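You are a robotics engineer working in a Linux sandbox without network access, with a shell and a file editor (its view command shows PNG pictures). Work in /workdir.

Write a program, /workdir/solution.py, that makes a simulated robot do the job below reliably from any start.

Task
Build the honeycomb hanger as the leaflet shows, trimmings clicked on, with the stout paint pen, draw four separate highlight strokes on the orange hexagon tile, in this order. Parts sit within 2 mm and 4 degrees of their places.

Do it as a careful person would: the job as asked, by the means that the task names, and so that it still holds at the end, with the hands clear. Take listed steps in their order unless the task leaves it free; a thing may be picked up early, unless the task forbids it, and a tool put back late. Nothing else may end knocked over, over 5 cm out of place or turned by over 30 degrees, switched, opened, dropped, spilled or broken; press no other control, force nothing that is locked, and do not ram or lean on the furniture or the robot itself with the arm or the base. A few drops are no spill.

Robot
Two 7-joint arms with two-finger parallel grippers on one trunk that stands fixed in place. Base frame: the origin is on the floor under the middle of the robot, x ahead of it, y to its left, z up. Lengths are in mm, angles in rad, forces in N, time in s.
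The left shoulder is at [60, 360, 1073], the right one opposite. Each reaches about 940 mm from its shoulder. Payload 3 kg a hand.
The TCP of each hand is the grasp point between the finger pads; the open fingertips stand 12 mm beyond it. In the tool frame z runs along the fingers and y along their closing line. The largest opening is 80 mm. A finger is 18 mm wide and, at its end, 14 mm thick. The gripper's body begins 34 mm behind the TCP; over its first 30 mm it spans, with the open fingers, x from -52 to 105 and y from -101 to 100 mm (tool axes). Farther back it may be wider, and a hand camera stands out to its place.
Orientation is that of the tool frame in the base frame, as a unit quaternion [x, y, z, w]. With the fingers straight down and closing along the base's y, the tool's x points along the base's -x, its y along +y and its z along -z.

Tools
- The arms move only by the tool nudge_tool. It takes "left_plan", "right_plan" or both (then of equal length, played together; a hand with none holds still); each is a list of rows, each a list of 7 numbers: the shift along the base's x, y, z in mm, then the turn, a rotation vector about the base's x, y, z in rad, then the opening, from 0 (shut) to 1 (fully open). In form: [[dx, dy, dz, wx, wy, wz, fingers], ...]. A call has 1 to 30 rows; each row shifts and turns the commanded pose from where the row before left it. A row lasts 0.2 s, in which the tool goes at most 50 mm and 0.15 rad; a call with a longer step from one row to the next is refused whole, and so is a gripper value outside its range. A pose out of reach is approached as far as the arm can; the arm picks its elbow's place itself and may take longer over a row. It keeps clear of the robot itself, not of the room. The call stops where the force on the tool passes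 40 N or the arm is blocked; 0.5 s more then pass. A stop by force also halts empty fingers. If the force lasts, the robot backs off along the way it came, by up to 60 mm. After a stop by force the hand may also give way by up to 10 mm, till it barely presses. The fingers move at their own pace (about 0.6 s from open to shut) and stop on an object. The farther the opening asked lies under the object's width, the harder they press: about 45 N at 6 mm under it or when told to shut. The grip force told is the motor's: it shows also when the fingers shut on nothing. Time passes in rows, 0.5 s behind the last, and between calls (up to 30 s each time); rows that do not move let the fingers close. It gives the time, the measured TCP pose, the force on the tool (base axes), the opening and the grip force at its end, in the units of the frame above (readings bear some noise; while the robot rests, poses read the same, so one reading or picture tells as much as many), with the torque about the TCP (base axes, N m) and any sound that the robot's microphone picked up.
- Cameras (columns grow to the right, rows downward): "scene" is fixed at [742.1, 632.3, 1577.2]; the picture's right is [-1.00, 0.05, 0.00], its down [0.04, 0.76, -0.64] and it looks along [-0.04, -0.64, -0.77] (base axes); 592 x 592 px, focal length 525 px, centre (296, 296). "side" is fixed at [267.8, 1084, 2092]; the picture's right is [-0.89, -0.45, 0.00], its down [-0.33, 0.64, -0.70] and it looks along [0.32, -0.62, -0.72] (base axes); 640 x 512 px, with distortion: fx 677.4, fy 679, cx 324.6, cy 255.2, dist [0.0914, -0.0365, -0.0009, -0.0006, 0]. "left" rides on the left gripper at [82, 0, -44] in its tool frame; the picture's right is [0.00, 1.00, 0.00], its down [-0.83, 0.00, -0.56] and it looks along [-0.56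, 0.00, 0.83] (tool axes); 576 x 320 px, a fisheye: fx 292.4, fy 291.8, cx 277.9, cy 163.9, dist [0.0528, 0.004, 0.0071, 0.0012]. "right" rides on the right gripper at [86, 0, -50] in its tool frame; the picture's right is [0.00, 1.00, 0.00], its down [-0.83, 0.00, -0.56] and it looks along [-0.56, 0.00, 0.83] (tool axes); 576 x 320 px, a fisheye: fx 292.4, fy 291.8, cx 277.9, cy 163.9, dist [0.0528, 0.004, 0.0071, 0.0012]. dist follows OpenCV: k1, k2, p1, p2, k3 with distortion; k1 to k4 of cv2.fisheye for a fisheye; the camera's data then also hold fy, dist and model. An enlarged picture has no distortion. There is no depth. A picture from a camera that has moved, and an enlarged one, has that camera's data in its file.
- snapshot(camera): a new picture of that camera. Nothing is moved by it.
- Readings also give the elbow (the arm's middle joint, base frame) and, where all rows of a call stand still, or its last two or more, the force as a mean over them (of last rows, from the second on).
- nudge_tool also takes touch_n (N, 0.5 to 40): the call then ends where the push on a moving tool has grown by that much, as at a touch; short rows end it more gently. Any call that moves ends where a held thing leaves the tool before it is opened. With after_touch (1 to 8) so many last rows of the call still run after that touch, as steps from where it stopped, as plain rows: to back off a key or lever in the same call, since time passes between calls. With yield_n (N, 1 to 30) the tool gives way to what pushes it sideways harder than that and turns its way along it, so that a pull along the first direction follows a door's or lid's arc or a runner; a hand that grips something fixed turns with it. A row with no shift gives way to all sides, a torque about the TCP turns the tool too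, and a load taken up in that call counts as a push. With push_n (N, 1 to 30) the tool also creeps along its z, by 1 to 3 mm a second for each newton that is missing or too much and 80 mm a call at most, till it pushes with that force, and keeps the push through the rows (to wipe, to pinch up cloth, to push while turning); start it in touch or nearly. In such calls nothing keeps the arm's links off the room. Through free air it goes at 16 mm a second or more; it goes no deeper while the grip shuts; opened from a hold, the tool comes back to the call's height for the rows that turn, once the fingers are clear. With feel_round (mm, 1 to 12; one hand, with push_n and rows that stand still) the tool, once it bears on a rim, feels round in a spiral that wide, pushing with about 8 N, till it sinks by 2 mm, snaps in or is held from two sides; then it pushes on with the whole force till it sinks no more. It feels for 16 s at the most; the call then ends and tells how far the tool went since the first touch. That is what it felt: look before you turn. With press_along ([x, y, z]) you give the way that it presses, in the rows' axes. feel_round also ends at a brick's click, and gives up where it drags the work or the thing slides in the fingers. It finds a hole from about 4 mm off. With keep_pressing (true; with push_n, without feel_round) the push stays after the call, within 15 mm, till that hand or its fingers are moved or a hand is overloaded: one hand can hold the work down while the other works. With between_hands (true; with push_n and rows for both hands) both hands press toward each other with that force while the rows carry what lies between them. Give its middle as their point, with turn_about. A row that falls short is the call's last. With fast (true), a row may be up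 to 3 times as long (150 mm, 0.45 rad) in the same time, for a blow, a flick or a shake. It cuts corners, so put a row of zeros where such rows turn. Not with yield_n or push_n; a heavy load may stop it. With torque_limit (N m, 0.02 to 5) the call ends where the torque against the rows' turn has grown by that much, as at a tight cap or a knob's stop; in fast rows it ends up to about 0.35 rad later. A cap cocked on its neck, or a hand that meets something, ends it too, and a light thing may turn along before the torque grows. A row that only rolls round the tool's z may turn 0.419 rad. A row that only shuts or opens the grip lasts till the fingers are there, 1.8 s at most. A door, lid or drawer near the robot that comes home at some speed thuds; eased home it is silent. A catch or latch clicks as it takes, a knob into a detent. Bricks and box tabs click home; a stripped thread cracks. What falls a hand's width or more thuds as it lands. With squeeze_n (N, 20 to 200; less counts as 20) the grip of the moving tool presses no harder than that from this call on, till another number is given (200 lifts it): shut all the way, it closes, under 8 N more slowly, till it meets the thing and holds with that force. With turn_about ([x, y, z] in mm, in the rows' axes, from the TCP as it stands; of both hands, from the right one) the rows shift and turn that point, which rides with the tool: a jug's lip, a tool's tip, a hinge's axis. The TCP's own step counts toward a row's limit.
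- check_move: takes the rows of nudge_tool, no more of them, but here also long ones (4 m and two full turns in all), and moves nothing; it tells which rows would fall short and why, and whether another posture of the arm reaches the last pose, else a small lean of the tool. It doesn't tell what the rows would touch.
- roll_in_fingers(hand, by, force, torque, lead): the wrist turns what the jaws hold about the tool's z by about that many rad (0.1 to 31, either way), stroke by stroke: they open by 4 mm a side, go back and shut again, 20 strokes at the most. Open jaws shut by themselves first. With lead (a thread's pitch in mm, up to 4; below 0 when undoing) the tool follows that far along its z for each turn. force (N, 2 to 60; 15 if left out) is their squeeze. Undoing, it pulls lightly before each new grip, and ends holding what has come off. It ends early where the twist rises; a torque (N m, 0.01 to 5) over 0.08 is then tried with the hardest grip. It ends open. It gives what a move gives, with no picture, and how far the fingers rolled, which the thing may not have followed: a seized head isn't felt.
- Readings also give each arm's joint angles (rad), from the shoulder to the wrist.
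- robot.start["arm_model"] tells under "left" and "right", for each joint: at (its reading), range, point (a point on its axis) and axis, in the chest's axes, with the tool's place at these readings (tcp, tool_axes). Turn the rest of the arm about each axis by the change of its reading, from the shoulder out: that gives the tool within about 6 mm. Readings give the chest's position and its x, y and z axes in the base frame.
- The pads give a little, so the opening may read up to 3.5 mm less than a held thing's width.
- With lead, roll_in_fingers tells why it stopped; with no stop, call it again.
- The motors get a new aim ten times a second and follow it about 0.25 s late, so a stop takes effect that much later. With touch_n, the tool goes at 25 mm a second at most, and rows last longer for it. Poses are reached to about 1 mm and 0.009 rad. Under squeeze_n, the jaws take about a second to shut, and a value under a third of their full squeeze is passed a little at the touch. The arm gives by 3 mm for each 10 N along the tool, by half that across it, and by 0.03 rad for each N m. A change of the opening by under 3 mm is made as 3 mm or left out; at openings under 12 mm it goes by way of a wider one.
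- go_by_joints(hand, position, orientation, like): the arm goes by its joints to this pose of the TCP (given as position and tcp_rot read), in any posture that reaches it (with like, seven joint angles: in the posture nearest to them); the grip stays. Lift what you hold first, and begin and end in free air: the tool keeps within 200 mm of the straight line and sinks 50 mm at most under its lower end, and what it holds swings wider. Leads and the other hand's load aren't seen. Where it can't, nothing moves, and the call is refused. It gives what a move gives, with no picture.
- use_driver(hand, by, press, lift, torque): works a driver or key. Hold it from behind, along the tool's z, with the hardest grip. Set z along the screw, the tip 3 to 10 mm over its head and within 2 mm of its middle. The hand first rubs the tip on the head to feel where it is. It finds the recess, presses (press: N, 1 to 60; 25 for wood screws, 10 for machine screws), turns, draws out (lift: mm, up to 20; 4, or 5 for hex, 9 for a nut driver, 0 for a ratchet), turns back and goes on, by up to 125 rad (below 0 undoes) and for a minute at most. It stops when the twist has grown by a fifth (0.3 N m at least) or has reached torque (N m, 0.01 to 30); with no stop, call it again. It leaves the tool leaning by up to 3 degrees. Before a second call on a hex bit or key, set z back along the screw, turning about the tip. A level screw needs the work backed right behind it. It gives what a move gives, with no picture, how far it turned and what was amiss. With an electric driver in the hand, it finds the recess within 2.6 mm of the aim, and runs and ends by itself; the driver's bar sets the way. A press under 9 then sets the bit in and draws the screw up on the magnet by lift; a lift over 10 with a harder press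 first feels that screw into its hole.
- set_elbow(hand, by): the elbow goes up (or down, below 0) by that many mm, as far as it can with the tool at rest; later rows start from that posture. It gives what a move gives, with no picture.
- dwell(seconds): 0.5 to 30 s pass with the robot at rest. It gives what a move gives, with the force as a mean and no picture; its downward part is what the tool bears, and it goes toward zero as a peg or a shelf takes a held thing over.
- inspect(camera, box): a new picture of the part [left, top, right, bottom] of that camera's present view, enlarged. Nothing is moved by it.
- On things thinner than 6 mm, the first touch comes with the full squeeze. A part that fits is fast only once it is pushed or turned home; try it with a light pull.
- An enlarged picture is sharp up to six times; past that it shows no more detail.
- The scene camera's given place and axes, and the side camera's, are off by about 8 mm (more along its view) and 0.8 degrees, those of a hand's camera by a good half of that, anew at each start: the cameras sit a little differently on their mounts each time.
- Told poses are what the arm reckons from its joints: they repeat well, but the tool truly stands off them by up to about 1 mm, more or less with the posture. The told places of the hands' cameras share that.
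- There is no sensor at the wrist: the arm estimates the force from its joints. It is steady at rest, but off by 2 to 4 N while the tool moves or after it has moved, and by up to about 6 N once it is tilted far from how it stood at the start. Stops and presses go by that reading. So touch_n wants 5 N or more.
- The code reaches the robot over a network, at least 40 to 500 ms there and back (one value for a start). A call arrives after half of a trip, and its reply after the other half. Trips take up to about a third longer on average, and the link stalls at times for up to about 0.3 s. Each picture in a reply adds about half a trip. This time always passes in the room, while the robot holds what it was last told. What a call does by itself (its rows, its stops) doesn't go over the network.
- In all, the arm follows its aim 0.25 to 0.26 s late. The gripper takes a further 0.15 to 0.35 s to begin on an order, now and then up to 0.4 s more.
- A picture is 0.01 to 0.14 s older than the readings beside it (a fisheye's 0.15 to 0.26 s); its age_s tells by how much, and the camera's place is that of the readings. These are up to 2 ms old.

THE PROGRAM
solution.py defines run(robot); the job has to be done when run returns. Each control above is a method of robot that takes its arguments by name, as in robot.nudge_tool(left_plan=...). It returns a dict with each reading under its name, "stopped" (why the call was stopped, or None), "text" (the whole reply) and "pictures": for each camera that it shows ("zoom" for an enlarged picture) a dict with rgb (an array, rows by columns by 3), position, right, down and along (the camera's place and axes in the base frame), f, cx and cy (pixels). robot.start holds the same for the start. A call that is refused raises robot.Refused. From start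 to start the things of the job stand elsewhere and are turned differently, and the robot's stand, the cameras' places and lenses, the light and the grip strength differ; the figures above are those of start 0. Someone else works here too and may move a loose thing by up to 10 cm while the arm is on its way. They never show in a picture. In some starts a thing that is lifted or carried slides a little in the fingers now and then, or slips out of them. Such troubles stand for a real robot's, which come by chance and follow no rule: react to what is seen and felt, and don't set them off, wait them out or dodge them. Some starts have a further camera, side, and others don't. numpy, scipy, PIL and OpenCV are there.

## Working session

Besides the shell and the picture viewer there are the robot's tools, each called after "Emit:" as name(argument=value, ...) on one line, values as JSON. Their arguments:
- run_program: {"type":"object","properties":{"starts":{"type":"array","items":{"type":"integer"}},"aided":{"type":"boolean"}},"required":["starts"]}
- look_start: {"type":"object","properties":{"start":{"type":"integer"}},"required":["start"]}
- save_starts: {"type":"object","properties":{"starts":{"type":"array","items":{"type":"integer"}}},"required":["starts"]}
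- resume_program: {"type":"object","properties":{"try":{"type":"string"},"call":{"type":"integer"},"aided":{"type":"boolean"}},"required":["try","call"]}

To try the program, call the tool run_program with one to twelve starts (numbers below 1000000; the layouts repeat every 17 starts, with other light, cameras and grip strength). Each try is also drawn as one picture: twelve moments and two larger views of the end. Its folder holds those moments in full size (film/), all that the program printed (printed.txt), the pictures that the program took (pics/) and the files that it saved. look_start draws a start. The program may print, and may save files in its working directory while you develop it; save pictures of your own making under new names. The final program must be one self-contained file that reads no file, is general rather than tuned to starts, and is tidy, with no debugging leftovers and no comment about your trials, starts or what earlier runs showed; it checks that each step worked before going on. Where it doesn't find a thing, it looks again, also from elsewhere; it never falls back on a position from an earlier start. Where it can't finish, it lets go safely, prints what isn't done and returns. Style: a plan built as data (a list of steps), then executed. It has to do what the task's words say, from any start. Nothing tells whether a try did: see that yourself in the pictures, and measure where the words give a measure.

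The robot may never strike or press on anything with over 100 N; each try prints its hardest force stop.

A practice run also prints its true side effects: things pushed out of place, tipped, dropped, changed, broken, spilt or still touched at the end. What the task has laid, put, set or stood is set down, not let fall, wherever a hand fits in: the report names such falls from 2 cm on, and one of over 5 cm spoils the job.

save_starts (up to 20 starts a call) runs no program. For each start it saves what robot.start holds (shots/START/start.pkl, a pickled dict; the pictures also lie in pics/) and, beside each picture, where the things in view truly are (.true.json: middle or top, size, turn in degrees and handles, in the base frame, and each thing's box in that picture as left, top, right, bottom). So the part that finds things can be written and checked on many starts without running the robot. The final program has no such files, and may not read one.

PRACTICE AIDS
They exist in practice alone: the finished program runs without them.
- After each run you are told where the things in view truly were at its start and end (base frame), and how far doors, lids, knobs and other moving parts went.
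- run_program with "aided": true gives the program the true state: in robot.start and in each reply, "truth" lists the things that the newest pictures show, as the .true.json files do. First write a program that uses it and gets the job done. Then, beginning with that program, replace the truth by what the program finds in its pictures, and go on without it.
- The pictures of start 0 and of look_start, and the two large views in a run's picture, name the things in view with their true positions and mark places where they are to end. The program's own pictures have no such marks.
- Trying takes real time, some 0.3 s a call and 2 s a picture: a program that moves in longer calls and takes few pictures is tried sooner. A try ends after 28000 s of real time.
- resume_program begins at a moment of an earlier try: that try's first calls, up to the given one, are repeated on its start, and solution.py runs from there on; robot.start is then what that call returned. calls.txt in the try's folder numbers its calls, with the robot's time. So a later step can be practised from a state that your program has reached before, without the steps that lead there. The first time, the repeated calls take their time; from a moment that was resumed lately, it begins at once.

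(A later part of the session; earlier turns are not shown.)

```bash
cd /workdir && wc -l dev/*.py && cat dev/build.sh && cat dev/p1_geom.py dev/p2_things.py
```

```text
    78 dev/dbg.py
    75 dev/efit.py
    37 dev/lib0.py
   138 dev/p1_geom.py
   224 dev/p2_things.py
   128 dev/p3_vision.py
    97 dev/p3b_chart.py
   182 dev/p4_hand.py
   343 dev/p5_bench.py
   164 dev/p6_scout.py
   398 dev/p7_job.py
    42 dev/x_data.py
    40 dev/x_phys1.py
    12 dev/x_phys2.py
    17 dev/x_survey.py
    40 dev/x_t.py
  2015 total
#!/bin/bash
# usage: build.sh [extra files]
cd /workdir; cat dev/p[0-9]*_*.py "$@" > solution.py; python3 -c "import time;t=time.time();import solution;print('built',time.time()-t)"
"""Builds the honeycomb hanger and draws four highlight strokes on its orange tile.

Lengths are in mm, angles in rad.  A pose is a 4 x 4 matrix in the base frame.
"""
import copy
import functools
import itertools
from typing import Callable, NamedTuple

import cv2
import numpy as np
from scipy import ndimage
from scipy.spatial import ConvexHull
from scipy.spatial.distance import cdist
from scipy.spatial.transform import Rotation

DEG = np.pi / 180


class Trouble(Exception):
    """A step did not work out; the text says why."""


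# --------------------------------------------------------------------------- poses

def pose(x=0.0, y=0.0, z=0.0, yaw=0.0):
    c, s = np.cos(yaw), np.sin(yaw)
    return np.array([[c, -s, 0, x], [s, c, 0, y], [0, 0, 1, z], [0, 0, 0, 1.0]])


def twist(six):
    """The pose with this shift and rotation vector."""
    T = np.eye(4)
    T[:3, :3] = cv2.Rodrigues(np.asarray(six[3:6], float))[0]
    T[:3, 3] = six[:3]
    return T


def inv(T):
    out = np.eye(4)
    out[:3, :3] = T[:3, :3].T
    out[:3, 3] = -T[:3, :3].T @ T[:3, 3]
    return out


def apply(T, points):
    return np.asarray(points, float) @ T[:3, :3].T + T[:3, 3]


def yaw_of(T):
    return np.arctan2(T[1, 0] - T[0, 1], T[0, 0] + T[1, 1])


def levelled(T):
    return pose(*T[:3, 3], yaw_of(T))


def lean_of(T):
    return np.arccos(np.clip(T[2, 2], -1, 1))


def wrap(angle, period=2 * np.pi):
    return (angle + period / 2) % period - period / 2


def unit(angle):
    return np.array([np.cos(angle), np.sin(angle)])


def norm(v):
    return np.linalg.norm(v, axis=-1)


# --------------------------------------------------------------------------- shapes

def ring(radius, z, centre=(0, 0), corners=32, narrow=1.0):
    """A closed polygon at height z with a corner on the x axis."""
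    a = np.linspace(0, 2 * np.pi, corners + 1)
    return np.c_[centre[0] + radius * np.cos(a), centre[1] + narrow * radius * np.sin(a), np.full(len(a), z)]


def lathe(profile, **how):
    return np.vstack([ring(radius, z, **how) for radius, z in profile])


def box(xs, ys, zs):
    return np.array(list(itertools.product(xs, ys, zs)), float)


class Solid:
    """A convex body."""

    def __init__(self, points):
        self.hull = ConvexHull(points)
        self.points = np.asarray(points, float)
        self.planes = np.unique(self.hull.equations.round(5), axis=0)

    def outline(self, eye):
        """The edges that bound it as seen from the eye, as pairs of points."""
        front = self.hull.equations @ np.r_[eye, 1] > 0
        facet, k = np.nonzero(front[:, None] & ~front[self.hull.neighbors])
        corners = self.hull.simplices
        return self.points[np.c_[corners[facet, (k + 1) % 3], corners[facet, (k + 2) % 3]]]

    def hides(self, eye, points, grow=-0.2):
        start = self.planes @ np.r_[eye, 1] - grow
        slope = (points - eye) @ self.planes[:, :3].T
        at = -start / np.where(abs(slope) < 1e-9, 1e-9, slope)
        enter = np.where(slope < 0, at, 0).max(1)
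        leave = np.where(slope >= 0, at, 1).min(1)
        return enter < leave


class Shape:
    """What a thing looks like: bodies with an outline, lines on it, and bodies that only hide."""

    def __init__(self, bodies=(), lines=(), hiders=(), step=1.0):
        self.bodies = [Solid(b) for b in bodies]
        self.solids = self.bodies + [Solid(b) for b in hiders]
        self.lines = [np.stack([line[:-1], line[1:]], 1) for line in map(np.asarray, lines)]
        self.step = step

    def hides(self, eye, points, grow=-0.2):
        return np.any([solid.hides(eye, points, grow) for solid in self.solids], axis=0)

    def edges(self, eye, sparse=1.0):
        """Points on the edges that the eye sees, and the edges' directions there."""
        pieces = np.concatenate(self.lines + [body.outline(eye) for body in self.bodies])
        span = pieces[:, 1] - pieces[:, 0]
        length = norm(span)
        end = np.cumsum(length)
        at = np.arange(self.step / 2, end[-1], self.step * sparse)
        k = np.searchsorted(end, at)
        along = span[k] / length[k, None]
        points = pieces[k, 1] - along * (end[k] - at)[:, None]
        seen = ~self.hides(eye, points)
        return points[seen], along[seen]


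# --------------------------------------------------------------------------- the kit

TILE_RADIUS, TILE_HEIGHT, TILE_WIDTH = 31.9, 14.0, 55.3
HANGING_HOLE = (0.0, 22.0)
CELLS = {"orange": (0.0, -34.0), "teal": (-58.9, 0.0), "white": (58.9, 0.0), "top": (0.0, 34.0)}
POCKETS = ("orange", "teal", "white")
LOBE_RADIUS, POCKET_RADIUS = 42.0, 32.5
FLOOR, RIM, DECK, PEG_TOP = 6.0, 11.0, 20.0, 26.0
PEGS = {"bead": (0.0, -12.0), "bee": CELLS["teal"], "sunflower": CELLS["white"], "bow": (0.0, 44.0)}
SEATS = {**{name: pose(*CELLS[name], FLOOR) for name in POCKETS}, **{name: pose(*at, DECK) for name, at in PEGS.items()}}
FINGERTIP, FINGER_WIDTH, FULL_GAP = 12.0, 18.0, 80.0
BITE = 5.0                              # how far the fingertips reach below the place that they pinch
TILT_RANGE = (-44 * DEG, 20 * DEG)      # beyond it the hand's body or its camera would meet the table
PEN_LENGTH, PEN_RADIUS, PEN_FOOT, STAND_HEIGHT = 125.0, 7.9, 9.0, 46.0


def hexagon(radius, z, centre=(0, 0)):
    return ring(radius, z, centre, corners=6)


def hexagon_discs(radius, top, centre=(0, 0)):
    corners = hexagon(radius * 0.7, 0, centre)[:6, :2]
    return [(*centre, radius * 0.866, top)] + [(*c, radius * 0.26, top) for c in corners]


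def frame_shape():
    lines, hiders = [], []
    for name, centre in CELLS.items():
        hiders.append(lathe([(LOBE_RADIUS, 0.5), (LOBE_RADIUS, RIM)], centre=centre, corners=6))
        for z in (0.5, RIM):
            corners = hexagon(LOBE_RADIUS, z, centre)
            for side in np.stack([corners[:-1], corners[1:]], 1):
                if np.sum(norm(np.array(list(CELLS.values())) - side.mean(0)[:2]) < LOBE_RADIUS) == 1:
                    lines.append(side * 0.88 + side[::-1] * 0.12)
        if name in POCKETS:
            lines.append(hexagon(POCKET_RADIUS, RIM, centre))
    bodies = [lathe([(1.95, RIM), (1.95, PEG_TOP - 2.2), (1.2, PEG_TOP - 1)], centre=peg, corners=16)
              for peg in PEGS.values()]
    boss = lathe([(9, RIM), (9, DECK + 0.35)], centre=PEGS["bow"])
    return Shape(bodies + [boss], lines + [ring(9, DECK + 0.35, PEGS["bow"])], hiders, step=2.0)


def tile_shape(hole):
    body = lathe([(TILE_RADIUS, 1.0), (TILE_RADIUS, TILE_HEIGHT)], corners=6)
    return Shape([body], [hexagon(TILE_RADIUS, TILE_HEIGHT)] + 3 * [ring(2.55, TILE_HEIGHT, hole)], step=1.3)


def bead_shape():
    return Shape([lathe([(6, 0), (7.5, 2), (7.5, 10), (4, 14)])], [ring(7.5, 10), ring(4, 14)], step=0.5)


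def sunflower_shape():
    radius = np.tile([14.2, 15.7, 16.9, 18, 18.9, 18, 16.9, 15.7], 11)[:81]
    angle = (np.arange(81) / 8 - 0.5) * np.pi / 5
    petals = np.c_[radius * np.cos(angle), radius * np.sin(angle), np.full(81, 3.3)]
    return Shape([lathe([(7.45, 3.3), (7.45, 12.6), (5.4, 15)])], [petals], step=0.8)


def bee_shape():
    length, width, waist, dome = 15.9, 8.35, 9.1, 4.8
    back = [(length * np.cos(a), waist + dome * np.sin(a)) for a in np.linspace(0, 1.45, 6)]
    arc = np.linspace(0, np.pi, 13)
    stripes = []
    for x in (-11.5, -7.4, -3.85, 3.85, 7.15, 10.5):
        size = np.sqrt(1 - (x / length) ** 2)
        stripes.append(np.c_[np.full(15, x), np.r_[1, np.cos(arc), -1] * width * size,
                             np.r_[0.5, waist + dome * size * np.sin(arc), 0.5]])
    wing = apply(pose(-1, 4.8, 0, -0.49), lathe([(7.5, 13.3), (7.5, 14.6)], narrow=0.48, corners=24))
    return Shape([lathe([(length, 0)] + back, narrow=width / length), wing, wing * [1, -1, 1]], stripes, step=0.8)


@functools.lru_cache
def bow_shape(narrow=1.0):
    """The bow is soft: a grip across its knot narrows it."""
    x = np.array([9, 13.7, 17.6, 20.9, 25.5, 27.8, 29, 28.2, 25.9])
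    z = np.array([10.3, 12.85, 14.5, 14.6, 13.9, 12, 8.5, 5, 2.4])
    half = np.array([7.6, 9.1, 9.95, 10.55, 11.35, 11.8, 12, 11.8, 11.5])
    hems = [np.c_[x, y, z] for y in (half, -half)]
    stripes = [np.c_[x, y + 0 * x, z][4 * (abs(y) > 9):] for y in (-10, -5, 0, 5, 10)]
    checks = [box([x], ys, [z]) for x, z in ((17.6, 14.5), (25.96, 13.5), (28.85, 7.85)) for ys in ((-9.5, -5.3), (0.3, 4.7))]
    tail = np.c_[[3.5, 16.15, 18.9, 26.75, 15.9], [-10, -35, -27.1, -27.5, -14], np.full(5, 3.8)]
    loop = np.vstack(hems + [box([6], [-3, 3], [7, 9]), box([20], [-10, 10], [1.2])])
    both = [np.array([side, narrow, 1]) for side in (1, -1)]
    lines = [line * side for line in hems + stripes + checks + [tail] for side in both]
    return Shape([lathe([(8.05, 2), (8.05, 12.4), (5.1, 16.6)], narrow=narrow)], lines + [ring(5.1, 16.6, narrow=narrow)],
                 [loop * side for side in both], step=0.9)


def pen_shape():
    barrel = lathe([(0.35, 0), (PEN_RADIUS, 24), (7.7, 49), (7.7, 112)])
    cap = lathe([(PEN_RADIUS, 112), (PEN_RADIUS, PEN_LENGTH - 1), (7, PEN_LENGTH)])
    return Shape([barrel, cap], [ring(7.7, 49.2), ring(PEN_RADIUS, 112), ring(7, PEN_LENGTH)], step=1.2)


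def stand_shape():
    corner = [(24 + 6 * np.cos(a), 24 + 6 * np.sin(a), 0) for a in np.linspace(0, np.pi / 2, 5)]
    rim = np.vstack([apply(pose(yaw=k * np.pi / 2), corner) for k in range(4)] + [corner[:1]])
    top = rim + [0, 0, STAND_HEIGHT]
    return Shape([np.vstack([rim, top])], [top, ring(8.9, STAND_HEIGHT)], step=2.0)


class Grip(NamedTuple):
    """A way to hold a thing, in its own axes: tips is the height of the fingertips; a rough grip may tip it."""

    heading: float
    width: float
    tips: float
    x: float = 0.0
    y: float = 0.0
    tilt: float = 0.0
    rough: bool = False

    def across(self, T):
        """The line along which the fingers close on the thing at this pose."""
        return T[:3, :2] @ unit(self.heading + 90 * DEG)

    def stance(self, T):
        x, y, _ = self.across(T)
        above = FINGERTIP * np.cos(self.tilt) + FINGER_WIDTH / 2 * abs(np.sin(self.tilt)) - BITE
        return np.r_[apply(T, [self.x, self.y, self.tips + BITE]) + [0, 0, above], np.arctan2(-x, y), self.tilt]

    def pitch(self, T):
        """The tilt at which the fingers would point along the thing's own axis."""
        return np.arctan2(-T[:2, 2] @ unit(self.stance(T)[3]), T[2, 2])

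    def landing(self, T, goal):
        """The stance that brings the thing from its pose to the goal, as far as the hand can tilt over the table."""
        tilt = self.tilt + wrap(self.pitch(goal) - self.pitch(T))
        return self._replace(tilt=np.clip(tilt, min(TILT_RANGE[0], self.tilt), max(TILT_RANGE[1], self.tilt))).stance(goal)

    def gap(self):
        return min(self.width + 13, FULL_GAP)


def grips(step, width, tips, **more):
    return [Grip(heading * DEG, width, tips, **more) for heading in range(0, 360, step)]


def attitudes(leans, step):
    """Turns that tip a thing by each of these angles, towards all sides in steps of that angle."""
    return [pose(yaw=side) @ twist([0, 0, 0, lean * DEG, 0, 0]) for lean in leans
            for side in np.linspace(0, 2 * np.pi, max(1, round(360 * np.sin(lean * DEG) / step)), endpoint=False)]


class Kind:
    """A thing of the kit.

    discs: (x, y, radius, top) of upright cylinders that it fills, which reach down by depth at the most.
    period: the turn after which it looks the same (0 if round).  tumbles: the attitudes that it may fall into.
    grips serve to mount it, handles to shift it on the table, and pinches to pick it up after a fall.
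    """

    def __init__(self, title, shape, discs, period, grips=(), handles=(), pinches=(), tumbles=(), depth=np.inf):
        self.title, self.shape, self.period, self.tumbles = title, shape, period * DEG, tumbles
        self.grips, self.handles, self.pinches = grips, handles or grips, pinches or handles or grips
        discs = np.array(discs, float)
        self.radii, self.heads = discs[:, 2], discs[:, [0, 1, 3]]
        self.feet = np.c_[discs[:, :2], np.maximum(discs[:, 3] - depth, 0)]
        self.radius, self.height = max(norm(discs[:, :2]) + self.radii), discs[:, 3].max()
        self.hull = np.vstack([ring(r, z, (x, y), corners=6) for x, y, r, top in discs for z in (0, top)])

    def discs(self, T):
        """Upright cylinders (x, y, lowest z, radius, highest z) that hold it at this pose."""
        feet, heads = apply(T, self.feet), apply(T, self.heads)
        slant = self.radii * np.sin(lean_of(T))
        return np.c_[(feet + heads)[:, :2] / 2, np.minimum(feet, heads)[:, 2] - slant,
                     self.radii + norm((heads - feet)[:, :2]) / 2, np.maximum(feet, heads)[:, 2] + slant]

    def middle(self, T):
        return apply(T, [0, 0, self.height / 2])


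def tile_kind(colour, hole, period):
    pinches = [Grip(heading, TILE_WIDTH, tips, *aside * unit(heading), rough=True)
               for heading in np.arange(0, 360, 60) * DEG for aside in (0, -9, 9) for tips in (2.0, 5.0, 8.0)]
    return Kind(colour + " tile", tile_shape(hole), hexagon_discs(TILE_RADIUS, TILE_HEIGHT), period,
                grips(60, TILE_WIDTH, 7.5), grips(60, TILE_WIDTH, 2.5), pinches, attitudes(range(0, 51, 10), 10))


def frame_handles(filled):
    """The outer walls of the empty pockets, and the tiles in the others."""
    handles = []
    for name in POCKETS:
        if name in filled:
            handles += grips(60, TILE_WIDTH, RIM + 2, x=CELLS[name][0], y=CELLS[name][1])
            continue
        for out in np.arange(30, 360, 60) * DEG:
            x, y = CELLS[name] + 0.433 * (LOBE_RADIUS + POCKET_RADIUS) * unit(out)
            if np.sum(norm(np.array(list(CELLS.values())) - (x, y)) < LOBE_RADIUS) == 1:
                handles += [Grip(out + side * 90 * DEG, 8.2, FLOOR + 1.8, x, y) for side in (1, -1)]
    return handles


FRAME_DISCS = (sum((hexagon_discs(LOBE_RADIUS, RIM, centre) for centre in CELLS.values()), [])
               + [(*peg, 3, PEG_TOP) for peg in PEGS.values()] + [(*PEGS["bow"], 9, DECK), (0, 88, 22, 9)])
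BOW_DISCS = [(0, 0, 8, 16)] + [(side * x, y, radius, top) for side in (1, -1) for x, y, radius, top in
                               [(18, 0, 11, 15), (24, 7, 6, 15), (24, -7, 6, 15), (10, -17, 7, 4), (18, -27, 9, 4)]]
BOW_LOOPS = [Grip((end + skew) * DEG, 24 + abs(skew) / 2, 5.8, x, rough=True)
             for end in (0, 180) for skew in (-20, 0, 20) for x in (-19, 19)]
STAND_DISCS = [(x, y, 15, STAND_HEIGHT) for x in (-17, 0, 17) for y in (-17, 0, 17)]
PEN_TIPS = 92.0
PEN_DISCS = [(0, 0, PEN_RADIUS + 3, top) for top in np.arange(1, 11) * PEN_LENGTH / 10]
PEN_PINCHES = [Grip(side * 90 * DEG, 2 * PEN_RADIUS, tips) for side in (1, -1) for tips in (PEN_TIPS, 77, 62, 47, 32)]
PEN_LYING = pose(z=PEN_RADIUS) @ twist([0, 0, 0, 90 * DEG, 0, 0]) @ pose(z=-PEN_LENGTH / 2)
ANY_WAY_UP = attitudes(range(0, 181, 18), 18)

KINDS = {
    "frame": Kind("frame", frame_shape(), FRAME_DISCS, 360),
    "orange": tile_kind("orange", HANGING_HOLE, 360),
    "white": tile_kind("white", (0, 0), 60),
    "teal": tile_kind("teal", (0, 0), 60),
    "bead": Kind("red bead", bead_shape(), [(0, 0, 7.5, 14)], 0, grips(20, 15, 2.5), pinches=grips(15, 15, 2.5),
                 tumbles=ANY_WAY_UP),
    "sunflower": Kind("sunflower", sunflower_shape(), [(0, 0, 19, 3.3), (0, 0, 7.5, 15)], 36, grips(18, 15, 4.8),
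                      tumbles=ANY_WAY_UP),
    "bee": Kind("bee", bee_shape(), [(0, 0, 9.5, 15), (-8, 0, 8, 14), (8, 0, 8, 14)], 360, grips(180, 17, 2.5),
                grips(180, 17, 2.5) + grips(18, 32, 2.5, rough=True), tumbles=ANY_WAY_UP),
    "bow": Kind("bow", bow_shape(), BOW_DISCS, 360, grips(180, 16, 5.8),
                grips(180, 16, 5.8) + grips(18, 63, 5.8, rough=True) + BOW_LOOPS, tumbles=attitudes(range(0, 61, 12), 12)),
    "stand": Kind("pen stand", stand_shape(), STAND_DISCS, 90, grips(20, 2 * PEN_RADIUS, PEN_FOOT + PEN_TIPS)),
    "pen": Kind("pen", pen_shape(), PEN_DISCS, 0, grips(20, 2 * PEN_RADIUS, PEN_TIPS), pinches=PEN_PINCHES,
                tumbles=attitudes(range(50, 131, 8), 4), depth=PEN_LENGTH / 10),
}
```

```bash
cd /workdir && cat dev/p3_vision.py dev/p3b_chart.py dev/p4_hand.py
```

```text
# --------------------------------------------------------------------------- seeing

class View:
    """An enlarged picture of a hand's camera, with the true place of that camera."""

    def __init__(self, picture, tool, camera, hiders=()):
        self.rgb = picture["rgb"]
        self.f, self.centre = picture["f"], np.array([picture["cx"], picture["cy"]]) - 0.5
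        self.size = np.array(self.rgb.shape[1::-1])
        self.tool, self.camera = tool, camera
        self.hiders = list(hiders)
        self.tone = cv2.GaussianBlur(np.log(self.rgb.astype(np.float32) + 30), (0, 0), 0.9)

    def pixels(self, points):
        q = apply(inv(self.camera), points)
        return self.centre + self.f * q[..., :2] / np.maximum(q[..., 2:], 1)

    def on_plane(self, pixels, z):
        rays = np.append((pixels - self.centre) / self.f, np.ones_like(pixels[..., :1]), -1) @ self.camera[:3, :3].T
        return self.camera[:3, 3] + rays * (z - self.camera[2, 3]) / rays[..., 2:]

    def sample(self, image, pixels):
        flat = pixels.astype(np.float32).reshape(len(pixels), -1, 2)
        values = cv2.remap(image, flat, None, cv2.INTER_LINEAR, borderMode=cv2.BORDER_REPLICATE)
        return values.reshape(pixels.shape[:-1] + image.shape[2:])

    def shows(self, points, others=()):
        """Which points lie in the picture, hidden neither by the fingers nor by the other things."""
        at = self.pixels(points)
        seen = np.all((at > 4) & (at < self.size - 5), axis=-1)
        for shape, T in self.hiders + list(others):
            back = inv(T)
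            seen &= ~shape.hides(apply(back, self.camera[:3, 3]), apply(back, points), grow=0.3)
        return seen

    def edges(self, shape, T, others=(), sparse=1.0):
        """Per visible edge point: its pixel, the normal there, how a twist of T moves it, and mm per pixel."""
        C = inv(self.camera) @ T
        points, along = shape.edges(inv(C)[:3, 3], sparse)
        seen = self.shows(apply(T, points), others) if len(points) else np.zeros(0, bool)
        points, along = points[seen], along[seen]
        q = apply(C, points)
        slope = np.zeros((len(q), 2, 3))
        slope[:, 0, 0] = slope[:, 1, 1] = 1
        slope[:, :, 2] = -q[:, :2] / q[:, 2:]
        slope = slope @ C[:3, :3] * (self.f / q[:, 2])[:, None, None]
        tangent = np.einsum("nij,nj->ni", slope, along)
        normal = tangent[:, ::-1] * [1, -1] / np.maximum(norm(tangent), 1e-9)[:, None]
        motion = np.concatenate([slope, np.cross(points[:, None], slope)], axis=2)
        return self.centre + self.f * q[:, :2] / q[:, 2:], normal, motion, q[:, 2] / self.f

    def nearest_edges(self, pixels, normal, reach):
        """How far along each normal the picture's edge lies (pixels), and whether there is one."""
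        steps = np.arange(-reach - 2, reach + 3)
        tangent = normal[:, ::-1] * [1, -1]
        strip = self.sample(self.tone, pixels[:, None, None] + steps[:, None, None] * normal[:, None, None]
                            + np.arange(-2, 3)[:, None] * tangent[:, None, None])
        across = norm((strip[:, 2:] - strip[:, :-2]).mean(2)) / 2
        lengthwise = norm(strip[:, 1:-1, -1] - strip[:, 1:-1, 0]) / 4
        before, here, after = across[:, :-2], across[:, 1:-1], across[:, 2:]
        peak = (here >= before) & (here > after) & (here > 0.014) & (here > 1.5 * lengthwise[:, 1:-1])
        best = np.argmax(peak * np.sqrt(here) * np.exp(-0.8 * (steps[2:-2] / reach) ** 2), axis=1)
        k = np.arange(len(best)), best
        fraction = 0.5 * (before[k] - after[k]) / np.minimum(before[k] - 2 * here[k] + after[k], -1e-9)
        return steps[2:-2][best] + np.clip(fraction, -1, 1), peak[k]

    def directions(self, blur):
        """The direction of the picture's edges as cosine and sine of twice their normal's angle."""
        gx, gy = (cv2.Sobel(self.tone, cv2.CV_32F, *order, scale=1 / 8) for order in ((1, 0), (0, 1)))
        xx, yy, xy = (gx * gx).sum(2), (gy * gy).sum(2), (gx * gy).sum(2)
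        return cv2.GaussianBlur(np.dstack([xx - yy, 2 * xy]) / (xx + yy + 0.035 ** 2)[..., None], (0, 0), blur)


class Sighting:
    """A fitted pose, the share of the edges that agree with it, and how many were in view."""

    def __init__(self, T, quality=0.0, count=0):
        self.pose, self.quality, self.count = T, quality, count


def refine(view, shape, T, expected, doubt, others=(), reaches=(2.5, 1.5, 1.0, 0.6, 0.4)):
    """Pulls a shape onto the picture's edges; doubt tells how far it may stand from the expected pose."""
    for reach in reaches:
        pixels, normal, motion, scale = view.edges(shape, T, others)
        if len(pixels) < 15:
            return Sighting(T)
        offset, found = view.nearest_edges(pixels, normal, max(2, int(reach / scale.mean())))
        offset, slope = offset * scale, np.einsum("ni,nij->nj", normal, motion) * scale[:, None]
        away = inv(expected) @ T
        away = np.r_[away[:3, 3], Rotation.from_matrix(away[:3, :3]).as_rotvec()]
        stiff, step = 1 / np.square(doubt), np.zeros(6)
        for _ in range(6):
            loose = max(0.3 * reach, 0.5 * scale.mean())
            weight = found / (1 + ((offset - slope @ step) / loose) ** 2) * min(1, 60 / len(pixels)) / loose ** 2
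            step = np.linalg.solve(slope.T @ (slope * weight[:, None]) + np.diag(stiff),
                                   slope.T @ (weight * offset) - stiff * away)
        T = T @ twist(step)
    agree = found & (abs(offset - slope @ step) < np.maximum(0.35, 1.1 * scale))
    return Sighting(T, agree.mean(), len(agree))


def locate(view, shape, guesses, doubt, shift=(3, 3, 0), turn=0.0, others=(), tries=3):
    """The best fit of a shape within that shift, and that turn about its own z, of one of the guesses."""
    pixels, _, _, scale = view.edges(shape, guesses[0], others)
    if len(pixels) < 15:
        return Sighting(guesses[0])
    size = norm(pixels - pixels.mean(0)).mean() * scale.mean()
    grain = max(1.0, 2 * scale.mean(), max(shift) / 12)
    field = view.directions(0.5 * grain / scale.mean())
    shifts = box(*(np.linspace(-s, s, 2 * round(s / g) + 1) for s, g in zip(shift, (grain, grain, 2 * grain))))

    def best_shift(T):
        at, normal, motion, _ = view.edges(shape, T, others, sparse=max(1, len(pixels) / 130))
        if len(at) < 8:
            return -1, T
        wanted = np.c_[normal[:, 0] ** 2 - normal[:, 1] ** 2, 2 * normal[:, 0] * normal[:, 1]]
        moved = at[:, None] + (shifts @ T[:3, :3]) @ motion[:, :, :3].transpose(0, 2, 1)
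        score = np.einsum("nsk,nk->s", view.sample(field, moved), wanted) / len(at)
        return score.max(), pose(*shifts[score.argmax()]) @ T

    peaks = []
    for guess in guesses:
        starts = [best_shift(guess @ pose(yaw=yaw)) for yaw in np.linspace(-turn, turn, 2 * round(turn * size / grain) + 1)]
        peaks += [s for k, s in enumerate(starts) if s[0] >= max(n[0] for n in starts[max(0, k - 2):k + 3])]
    reaches = grain * np.array([1.5, 1.2, 0.8, 0.6, 0.4])
    sightings = [refine(view, shape, T, T, doubt, others, reaches) for _, T in sorted(peaks, key=lambda s: -s[0])[:tries]]
    return max(sightings, key=lambda s: s.quality)


# Colours against the table's: logarithms of red to green, green to blue, and brightness.
PALETTE = {"table": (0, 0, 0), "shade": (0.02, 0.02, -0.45), "white": (0.1, 0.12, 0.28), "black": (0.1, 0.13, -0.9),
           "teal": (-0.22, 0.06, -0.15), "orange": (0.37, 0.75, -0.15), "yellow": (0.3, 1.15, -0.3),
           "red": (0.95, 0.3, -0.65), "brown": (0.42, 0.37, -0.75), "tan": (0.26, 0.39, -0.12)}

# What a thing shows from above: (colours, from radius, to radius, least and usual share of that ring).
GROUND = "table shade"
MARKS = {
    "frame": [("brown", 0, 60, 0.5, 0.95)],
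    "orange": [("orange", 0, 30, 0.25, 0.6), ("orange tan white", 0, 30, 0.5, 0.9)],
    "white": [("white", 0, 30, 0.4, 0.9), (GROUND, 40, 46, 0.2, 0.5)],
    "teal": [("teal", 0, 30, 0.4, 0.95)],
    "bead": [("red", 0, 8, 0.3, 0.85)],
    "sunflower": [("yellow orange", 9, 17, 0.4, 0.8), ("brown red", 0, 6, 0.3, 0.8)],
    "bee": [("yellow orange tan", 0, 16, 0.05, 0.2), ("black", 0, 16, 0.0, 0.04), ("white", 0, 12, 0.05, 0.2),
            (GROUND, 21, 28, 0.8, 0.97), ("table", 18, 28, 0.4, 0.75)],
    "bow": [("orange tan brown", 0, 8, 0.4, 0.85), ("black", 10, 28, 0.02, 0.1), ("black white shade", 14, 28, 0.25, 0.5),
            (GROUND + " black white", 14, 40, 0.8, 0.93)],
    "stand": [("tan", 0, 32, 0.4, 0.9)],
    "pen": [("black", 0, 7, 0.15, 0.6), ("black", 0, 32, 0.03, 0.2)],
}


def largest(mask):
    labels, _ = ndimage.label(mask)
    return (labels == 1 + np.argmax(np.bincount(labels.ravel(), minlength=2)[1:]))


def filled(mask):
    """The convex hull of a mask."""
    hull = np.zeros(mask.shape, np.uint8)
    if mask.any():
        cv2.fillConvexPoly(hull, cv2.convexHull(cv2.findNonZero(mask.astype(np.uint8))), 1)
    return hull > 0


class Chart:
    """A wide view laid flat on the table: the bare table, the leaflet, and the colours of the rest."""

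    CELL = 1.5

    def __init__(self, view, height):
        self.view = view
        heading = stance_of(view.tool)[3]
        ahead, across = np.meshgrid(np.arange(-120, 600, self.CELL), np.arange(-420, 420, self.CELL), indexing="ij")
        self.points = apply(pose(*view.camera[:2, 3], height, heading), np.dstack([ahead, across, 0 * ahead]))
        size, coarse = ahead.shape[::-1], self.points[::4, ::4]
        seen = view.shows(coarse.reshape(-1, 3)).reshape(coarse.shape[:2])
        seen = ndimage.minimum_filter(cv2.resize(seen.astype(np.uint8), size, interpolation=cv2.INTER_NEAREST), 9) > 0
        rgb = view.sample(view.rgb, view.pixels(self.points)).astype(np.float32)
        tone = np.log(cv2.GaussianBlur(rgb, (0, 0), 0.7) + 8)
        slope = sum(np.square(cv2.Sobel(tone, cv2.CV_32F, *order, scale=1 / 8)).sum(2) for order in ((1, 0), (0, 1)))
        self.bare = largest(seen & (cv2.GaussianBlur(np.sqrt(slope), (0, 0), 1.5) < 0.022))
        weight = self.bare[::4, ::4].astype(np.float32) + 1e-4
        known = np.where(self.bare[..., None], tone, np.median(tone[self.bare], axis=0))[::4, ::4]
        table = cv2.GaussianBlur(known * weight[..., None], (0, 0), 7) / cv2.GaussianBlur(weight, (0, 0), 7)[..., None]
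        colour = (tone - cv2.resize(table, size)) @ np.array([[1, -1, 0], [0, 1, -1], [1 / 3, 1 / 3, 1 / 3]], np.float32).T
        apart = [np.square((colour - np.float32(c)) * np.float32([1, 0.7, 0.4])).sum(2) for c in PALETTE.values()]
        self.colour = np.where(seen, np.argmin(apart, axis=0), -1)
        self.colour[~filled(self.bare)] = -1
        self.paper = cv2.GaussianBlur(self.coloured("white").astype(np.float32), (0, 0), 3) > 0.6
        labels, count = ndimage.label((self.colour >= 0) & ~self.bare)
        for k, cut in enumerate(ndimage.find_objects(labels), 1):
            mine = labels[cut] == k
            around = tuple(slice(max(0, c.start - 1), c.stop + 1) for c in cut)
            big = (self.paper[cut] & mine).sum() * self.CELL ** 2 > 4500
            cut_off = np.any(self.colour[around][ndimage.binary_dilation(labels[around] == k)] < 0)
            if not (big or cut_off and ahead[cut].max() > 400):
                self.paper[cut] &= ~mine
        self.paper &= ~self.bare
        self.colour[filled(self.paper)] = -1

    def coloured(self, names):
        return np.isin(self.colour, [list(PALETTE).index(name) for name in names.split()])

    def spot(self, name, covered, near=None):
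        """Where a thing's colours show best outside the covered discs, and how well (1 at best).

        A thing that fell near a known place may lie on others; the rest have bare table round them.
        """
        score = np.ones(self.colour.shape, np.float32)
        if near is not None:
            score /= 1 + (norm(self.points[..., :2] - near[:2]) / 200) ** 2
        for x, y, radius in covered:
            score[norm(self.points[..., :2] - (x, y)) < radius] = 0
        for colours, inner, outer, least, usual in MARKS[name]:
            if near is None or "table" not in colours:
                steps = np.arange(-int(outer / self.CELL), int(outer / self.CELL) + 1) * self.CELL
                radius = np.hypot(steps, steps[:, None])
                kernel = ((radius >= inner) & (radius <= outer)).astype(np.float32)
                found = cv2.filter2D(self.coloured(colours).astype(np.float32), -1, kernel / kernel.sum())
                least = least if near is None else least / 2
                score = score * np.clip((found - least) / (usual - least), 0, 1)
        best = np.unravel_index(cv2.GaussianBlur(score, (0, 0), 2).argmax(), score.shape)
        return self.points[best], score[best]

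# --------------------------------------------------------------------------- the hands

FINGERS_DOWN = np.diag([-1.0, 1, -1, 1])


def tool_pose(stance):
    """A stance is (x, y, z, heading, tilt): the hand's camera faces along the heading, the fingers
    close across it, and a positive tilt points them that way."""
    return pose(*stance[:4]) @ twist([0, 0, 0, 0, -stance[4], 0]) @ FINGERS_DOWN


def stance_of(T):
    heading = np.arctan2(-T[0, 1], T[1, 1])
    return np.r_[T[:3, 3], heading, np.arctan2(T[:2, 2] @ unit(heading), -T[2, 2])]


def raised(stance, by):
    return stance + [0, 0, by, 0, 0]


def between(stances, step, turn):
    """The way through these stances in steps of that length and turn at the most."""
    for start, goal in zip(stances, stances[1:]):
        count = int(max(norm(goal[:3] - start[:3]) / step, norm(goal[3:] - start[3:]) / turn)) + 1
        yield from start + np.outer(np.arange(1, count + 1) / count, goal - start)


def finger_shape(gap):
    pad = box([-9.5, 9.5], [gap / 2 - 1, gap / 2 + 14], [-10, 12])
    root = np.vstack([box([-10, 10], [gap / 2 + 3, gap / 2 + 16], [-8]), box([-12, 12], [gap / 2, gap / 2 + 28], [-36])])
    body = box([-32, 32], [-101, 101], [-34, -100])
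    return Shape(hiders=[part * [1, side, 1] for part in (pad, root) for side in (1, -1)] + [body])


def pad_edges(gap):
    """The edges of the dark finger pads that the hand's camera sees."""
    edges = np.array([[(7.1, 2, 10.8), (7.1, 9, 10.8)], [(8.6, 9.5, 9.8), (8.8, 9.5, -4.5)],
                      [(9, 8.1, -6), (-7, 8.1, -6)], [(-8.2, 7, -5.9), (-8.2, 2, -5.9)]]) + [0, gap / 2, 0]
    return np.vstack([edges, edges * [1, -1, 1]])


@functools.lru_cache
def hand_balls(gap):
    """Balls (x, y, z, radius) that fill the hand with some room to spare, in the tool's axes."""
    finger = np.vstack([box([-9, 0, 9], [0, 7, 14], [FINGERTIP]), box([-9, 9], [17], [-6]),
                        box([-12, 12], [28], [-33])]) + [0, gap / 2, 0]
    underside = np.vstack([box([-22, 0, 22], np.linspace(-91, 91, 10), [-47]), box([-42], [-20, 0, 20], [-47]),
                           box([45, 70, 95], [-14, 14], [-47])])
    sized = [(finger, 0), (finger * [1, -1, 1], 0), (underside, 16), (box([0], [-66, 66], [-80]), 42),
             (box([0, 80], [0], [-85]), 42), (box([0], [0], [-130, -180, -230]), 62)]
    return np.vstack([np.c_[points, np.full(len(points), radius)] for points, radius in sized])


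def camera_pose(picture):
    T = np.eye(4)
    T[:3, :3] = Rotation.from_matrix(np.c_[picture["right"], picture["down"], picture["along"]]).as_matrix()
    T[:3, 3] = picture["position"]
    return T


class Hand:
    """One arm with its gripper and camera.  It keeps track of the pose that it was last told."""

    def __init__(self, robot, side):
        self.robot, self.side = robot, side
        self.sign = 1 if side == "left" else -1
        start = robot.start
        self.shoulder = np.add(start["chest position"], start["arm_model"][side]["point"][0] @ np.array(start["chest axes"]))
        self.clicks = 0
        self.read(start)
        self.aim = self.tool
        self.stance = self.wound(stance_of(self.tool))
        self.opening = min(1.0, self.gap / FULL_GAP + 0.01)
        self.lens = start["pictures"][side]
        self.mount = inv(self.tool) @ camera_pose(self.lens)
        self.correction, self.calibrated = np.eye(4), False
        self.settled = True

    def read(self, reply):
        self.tool = np.eye(4)
        self.tool[:3, :3] = Rotation.from_quat(reply[self.side + "_tcp_rot"]).as_matrix()
        self.tool[:3, 3] = reply[self.side + "_position"]
        self.gap = reply[self.side + "_finger_gap"]
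        self.force = np.array(reply[self.side + "_force"])
        self.stopped = reply["stopped"]
        self.clicks += any(sound in str(reply.get("heard")) for sound in ("snap", "click"))

    # ----- reach

    def bearing(self, point):
        return np.arctan2(point[1] - self.shoulder[1], point[0] - self.shoulder[0])

    def wrist_turn(self, stance):
        """How far the last joint stands from the middle of its range."""
        return wrap(stance[3] - self.bearing(stance) + self.sign * 45 * DEG)

    def wound(self, stance):
        """The same stance, its heading counted the way the wrist can turn."""
        return np.r_[stance[:3], self.bearing(stance) - self.sign * 45 * DEG + self.wrist_turn(stance), stance[4]]

    def wrist(self, stance):
        axis = np.r_[np.sin(stance[4]) * unit(stance[3]), -np.cos(stance[4])]
        knuckle = stance[:3] - 207 * axis
        inward = np.cross(axis, np.cross(self.shoulder - knuckle, axis))
        return knuckle + 88 * inward / norm(inward)

    def strain(self, stance):
        """How near a stance comes to the straight arm or to the end of the wrist's turn, which are at 1."""
        return max((norm(self.wrist(stance) - self.shoulder) - 519) / 200, abs(self.wrist_turn(stance)) / (158 * DEG))

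    def balls(self, stance, gap):
        """The hand and the forearm as (x, y, lowest z, radius)."""
        balls, wrist = hand_balls(gap), self.wrist(stance)
        forearm = wrist + np.outer(np.linspace(0, 0.35, 6), self.shoulder - wrist)
        balls = np.vstack([np.c_[apply(tool_pose(stance), balls[:, :3]), balls[:, 3]], np.c_[forearm, np.full(6, 65)]])
        balls[:, 2] -= balls[:, 3]
        return balls

    # ----- moving

    def play(self, rows, **how):
        self.read(self.robot.nudge_tool(**{self.side + "_plan": rows}, **how))

    def move(self, *stances, gap=None, step=40.0, rest=0, **how):
        """Goes through the stances.  Tells whether it got to the last one without a stop."""
        way = [self.stance, *map(self.wound, stances)]
        if gap is not None:
            self.opening = float(np.clip(gap / FULL_GAP, 0, 1))
        poses = [self.aim] + [tool_pose(stance) for stance in between(way, step, 0.13)]
        rows = [[*(T[:3, 3] - last[:3, 3]), *Rotation.from_matrix((T @ inv(last))[:3, :3]).as_rotvec(), self.opening]
                for last, T in zip(poses, poses[1:] + rest * poses[-1:])]
        for k in range(0, len(rows), 30):
            self.play(np.array(rows[k:k + 30]).tolist(), **how)
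            if self.stopped:
                break
        self.settled = rest >= 3 and not self.stopped
        self.stance, self.aim = way[-1], poses[-1]
        miss = inv(self.aim) @ self.tool
        on_course = norm(miss[:3, 3]) < 3 and np.trace(miss) > 4 - 0.025 ** 2
        if self.stopped or "touch_n" not in how and (rest or not on_course):
            self.aim, self.stance = self.tool, self.wound(stance_of(self.tool))
        return on_course and not self.stopped

    def rest(self, rows=3, **how):
        self.play(rows * [[0, 0, 0, 0, 0, 0, self.opening]], **how)
        self.settled = True

    def settle_grip(self):
        """Waits till the fingers have stopped moving."""
        for _ in range(6):
            before = self.gap
            self.rest()
            if abs(self.gap - before) < 0.25:
                break

    def grip(self, gap, **how):
        self.opening = float(np.clip(gap / FULL_GAP, 0, 1))
        self.rest(5, **how)

    # ----- looking

    def fisheye_pixels(self, points):
        q = apply(inv(self.tool @ self.mount @ self.correction), points)
        angle = np.arctan2(norm(q[:, :2]), q[:, 2])
        bent = angle * (1 + sum(k * angle ** (2 * n + 2) for n, k in enumerate(self.lens["dist"])))
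        return [self.lens["cx"], self.lens["cy"]] + self.lens["f"] * q[:, :2] * (bent / (norm(q[:, :2]) + 1e-9))[:, None]

    def look(self, points=None):
        """A picture that just holds these points, or a wide one."""
        if not self.settled:
            self.rest()
        size = np.array(self.lens["rgb"].shape[1::-1])
        middle, half = size / 2, np.array([200.0, 160.0])
        if points is not None:
            at = self.fisheye_pixels(np.asarray(points))
            middle = np.clip((at.min(0) + at.max(0)) / 2, 20, size - 20)
            half = np.clip(np.max(at.max(0) - at.min(0)) / 2, 40, 200) * np.ones(2)
            half[1] = min(half[1], middle[1], size[1] - middle[1])
        corners = np.r_[np.maximum(middle - half, 0), np.minimum(middle + half, size)]
        picture = self.robot.inspect(camera=self.side, box=[int(c) for c in corners])["pictures"]["zoom"]
        return View(picture, self.tool, self.tool @ self.mount @ self.correction, [(finger_shape(self.gap), self.tool)])
```

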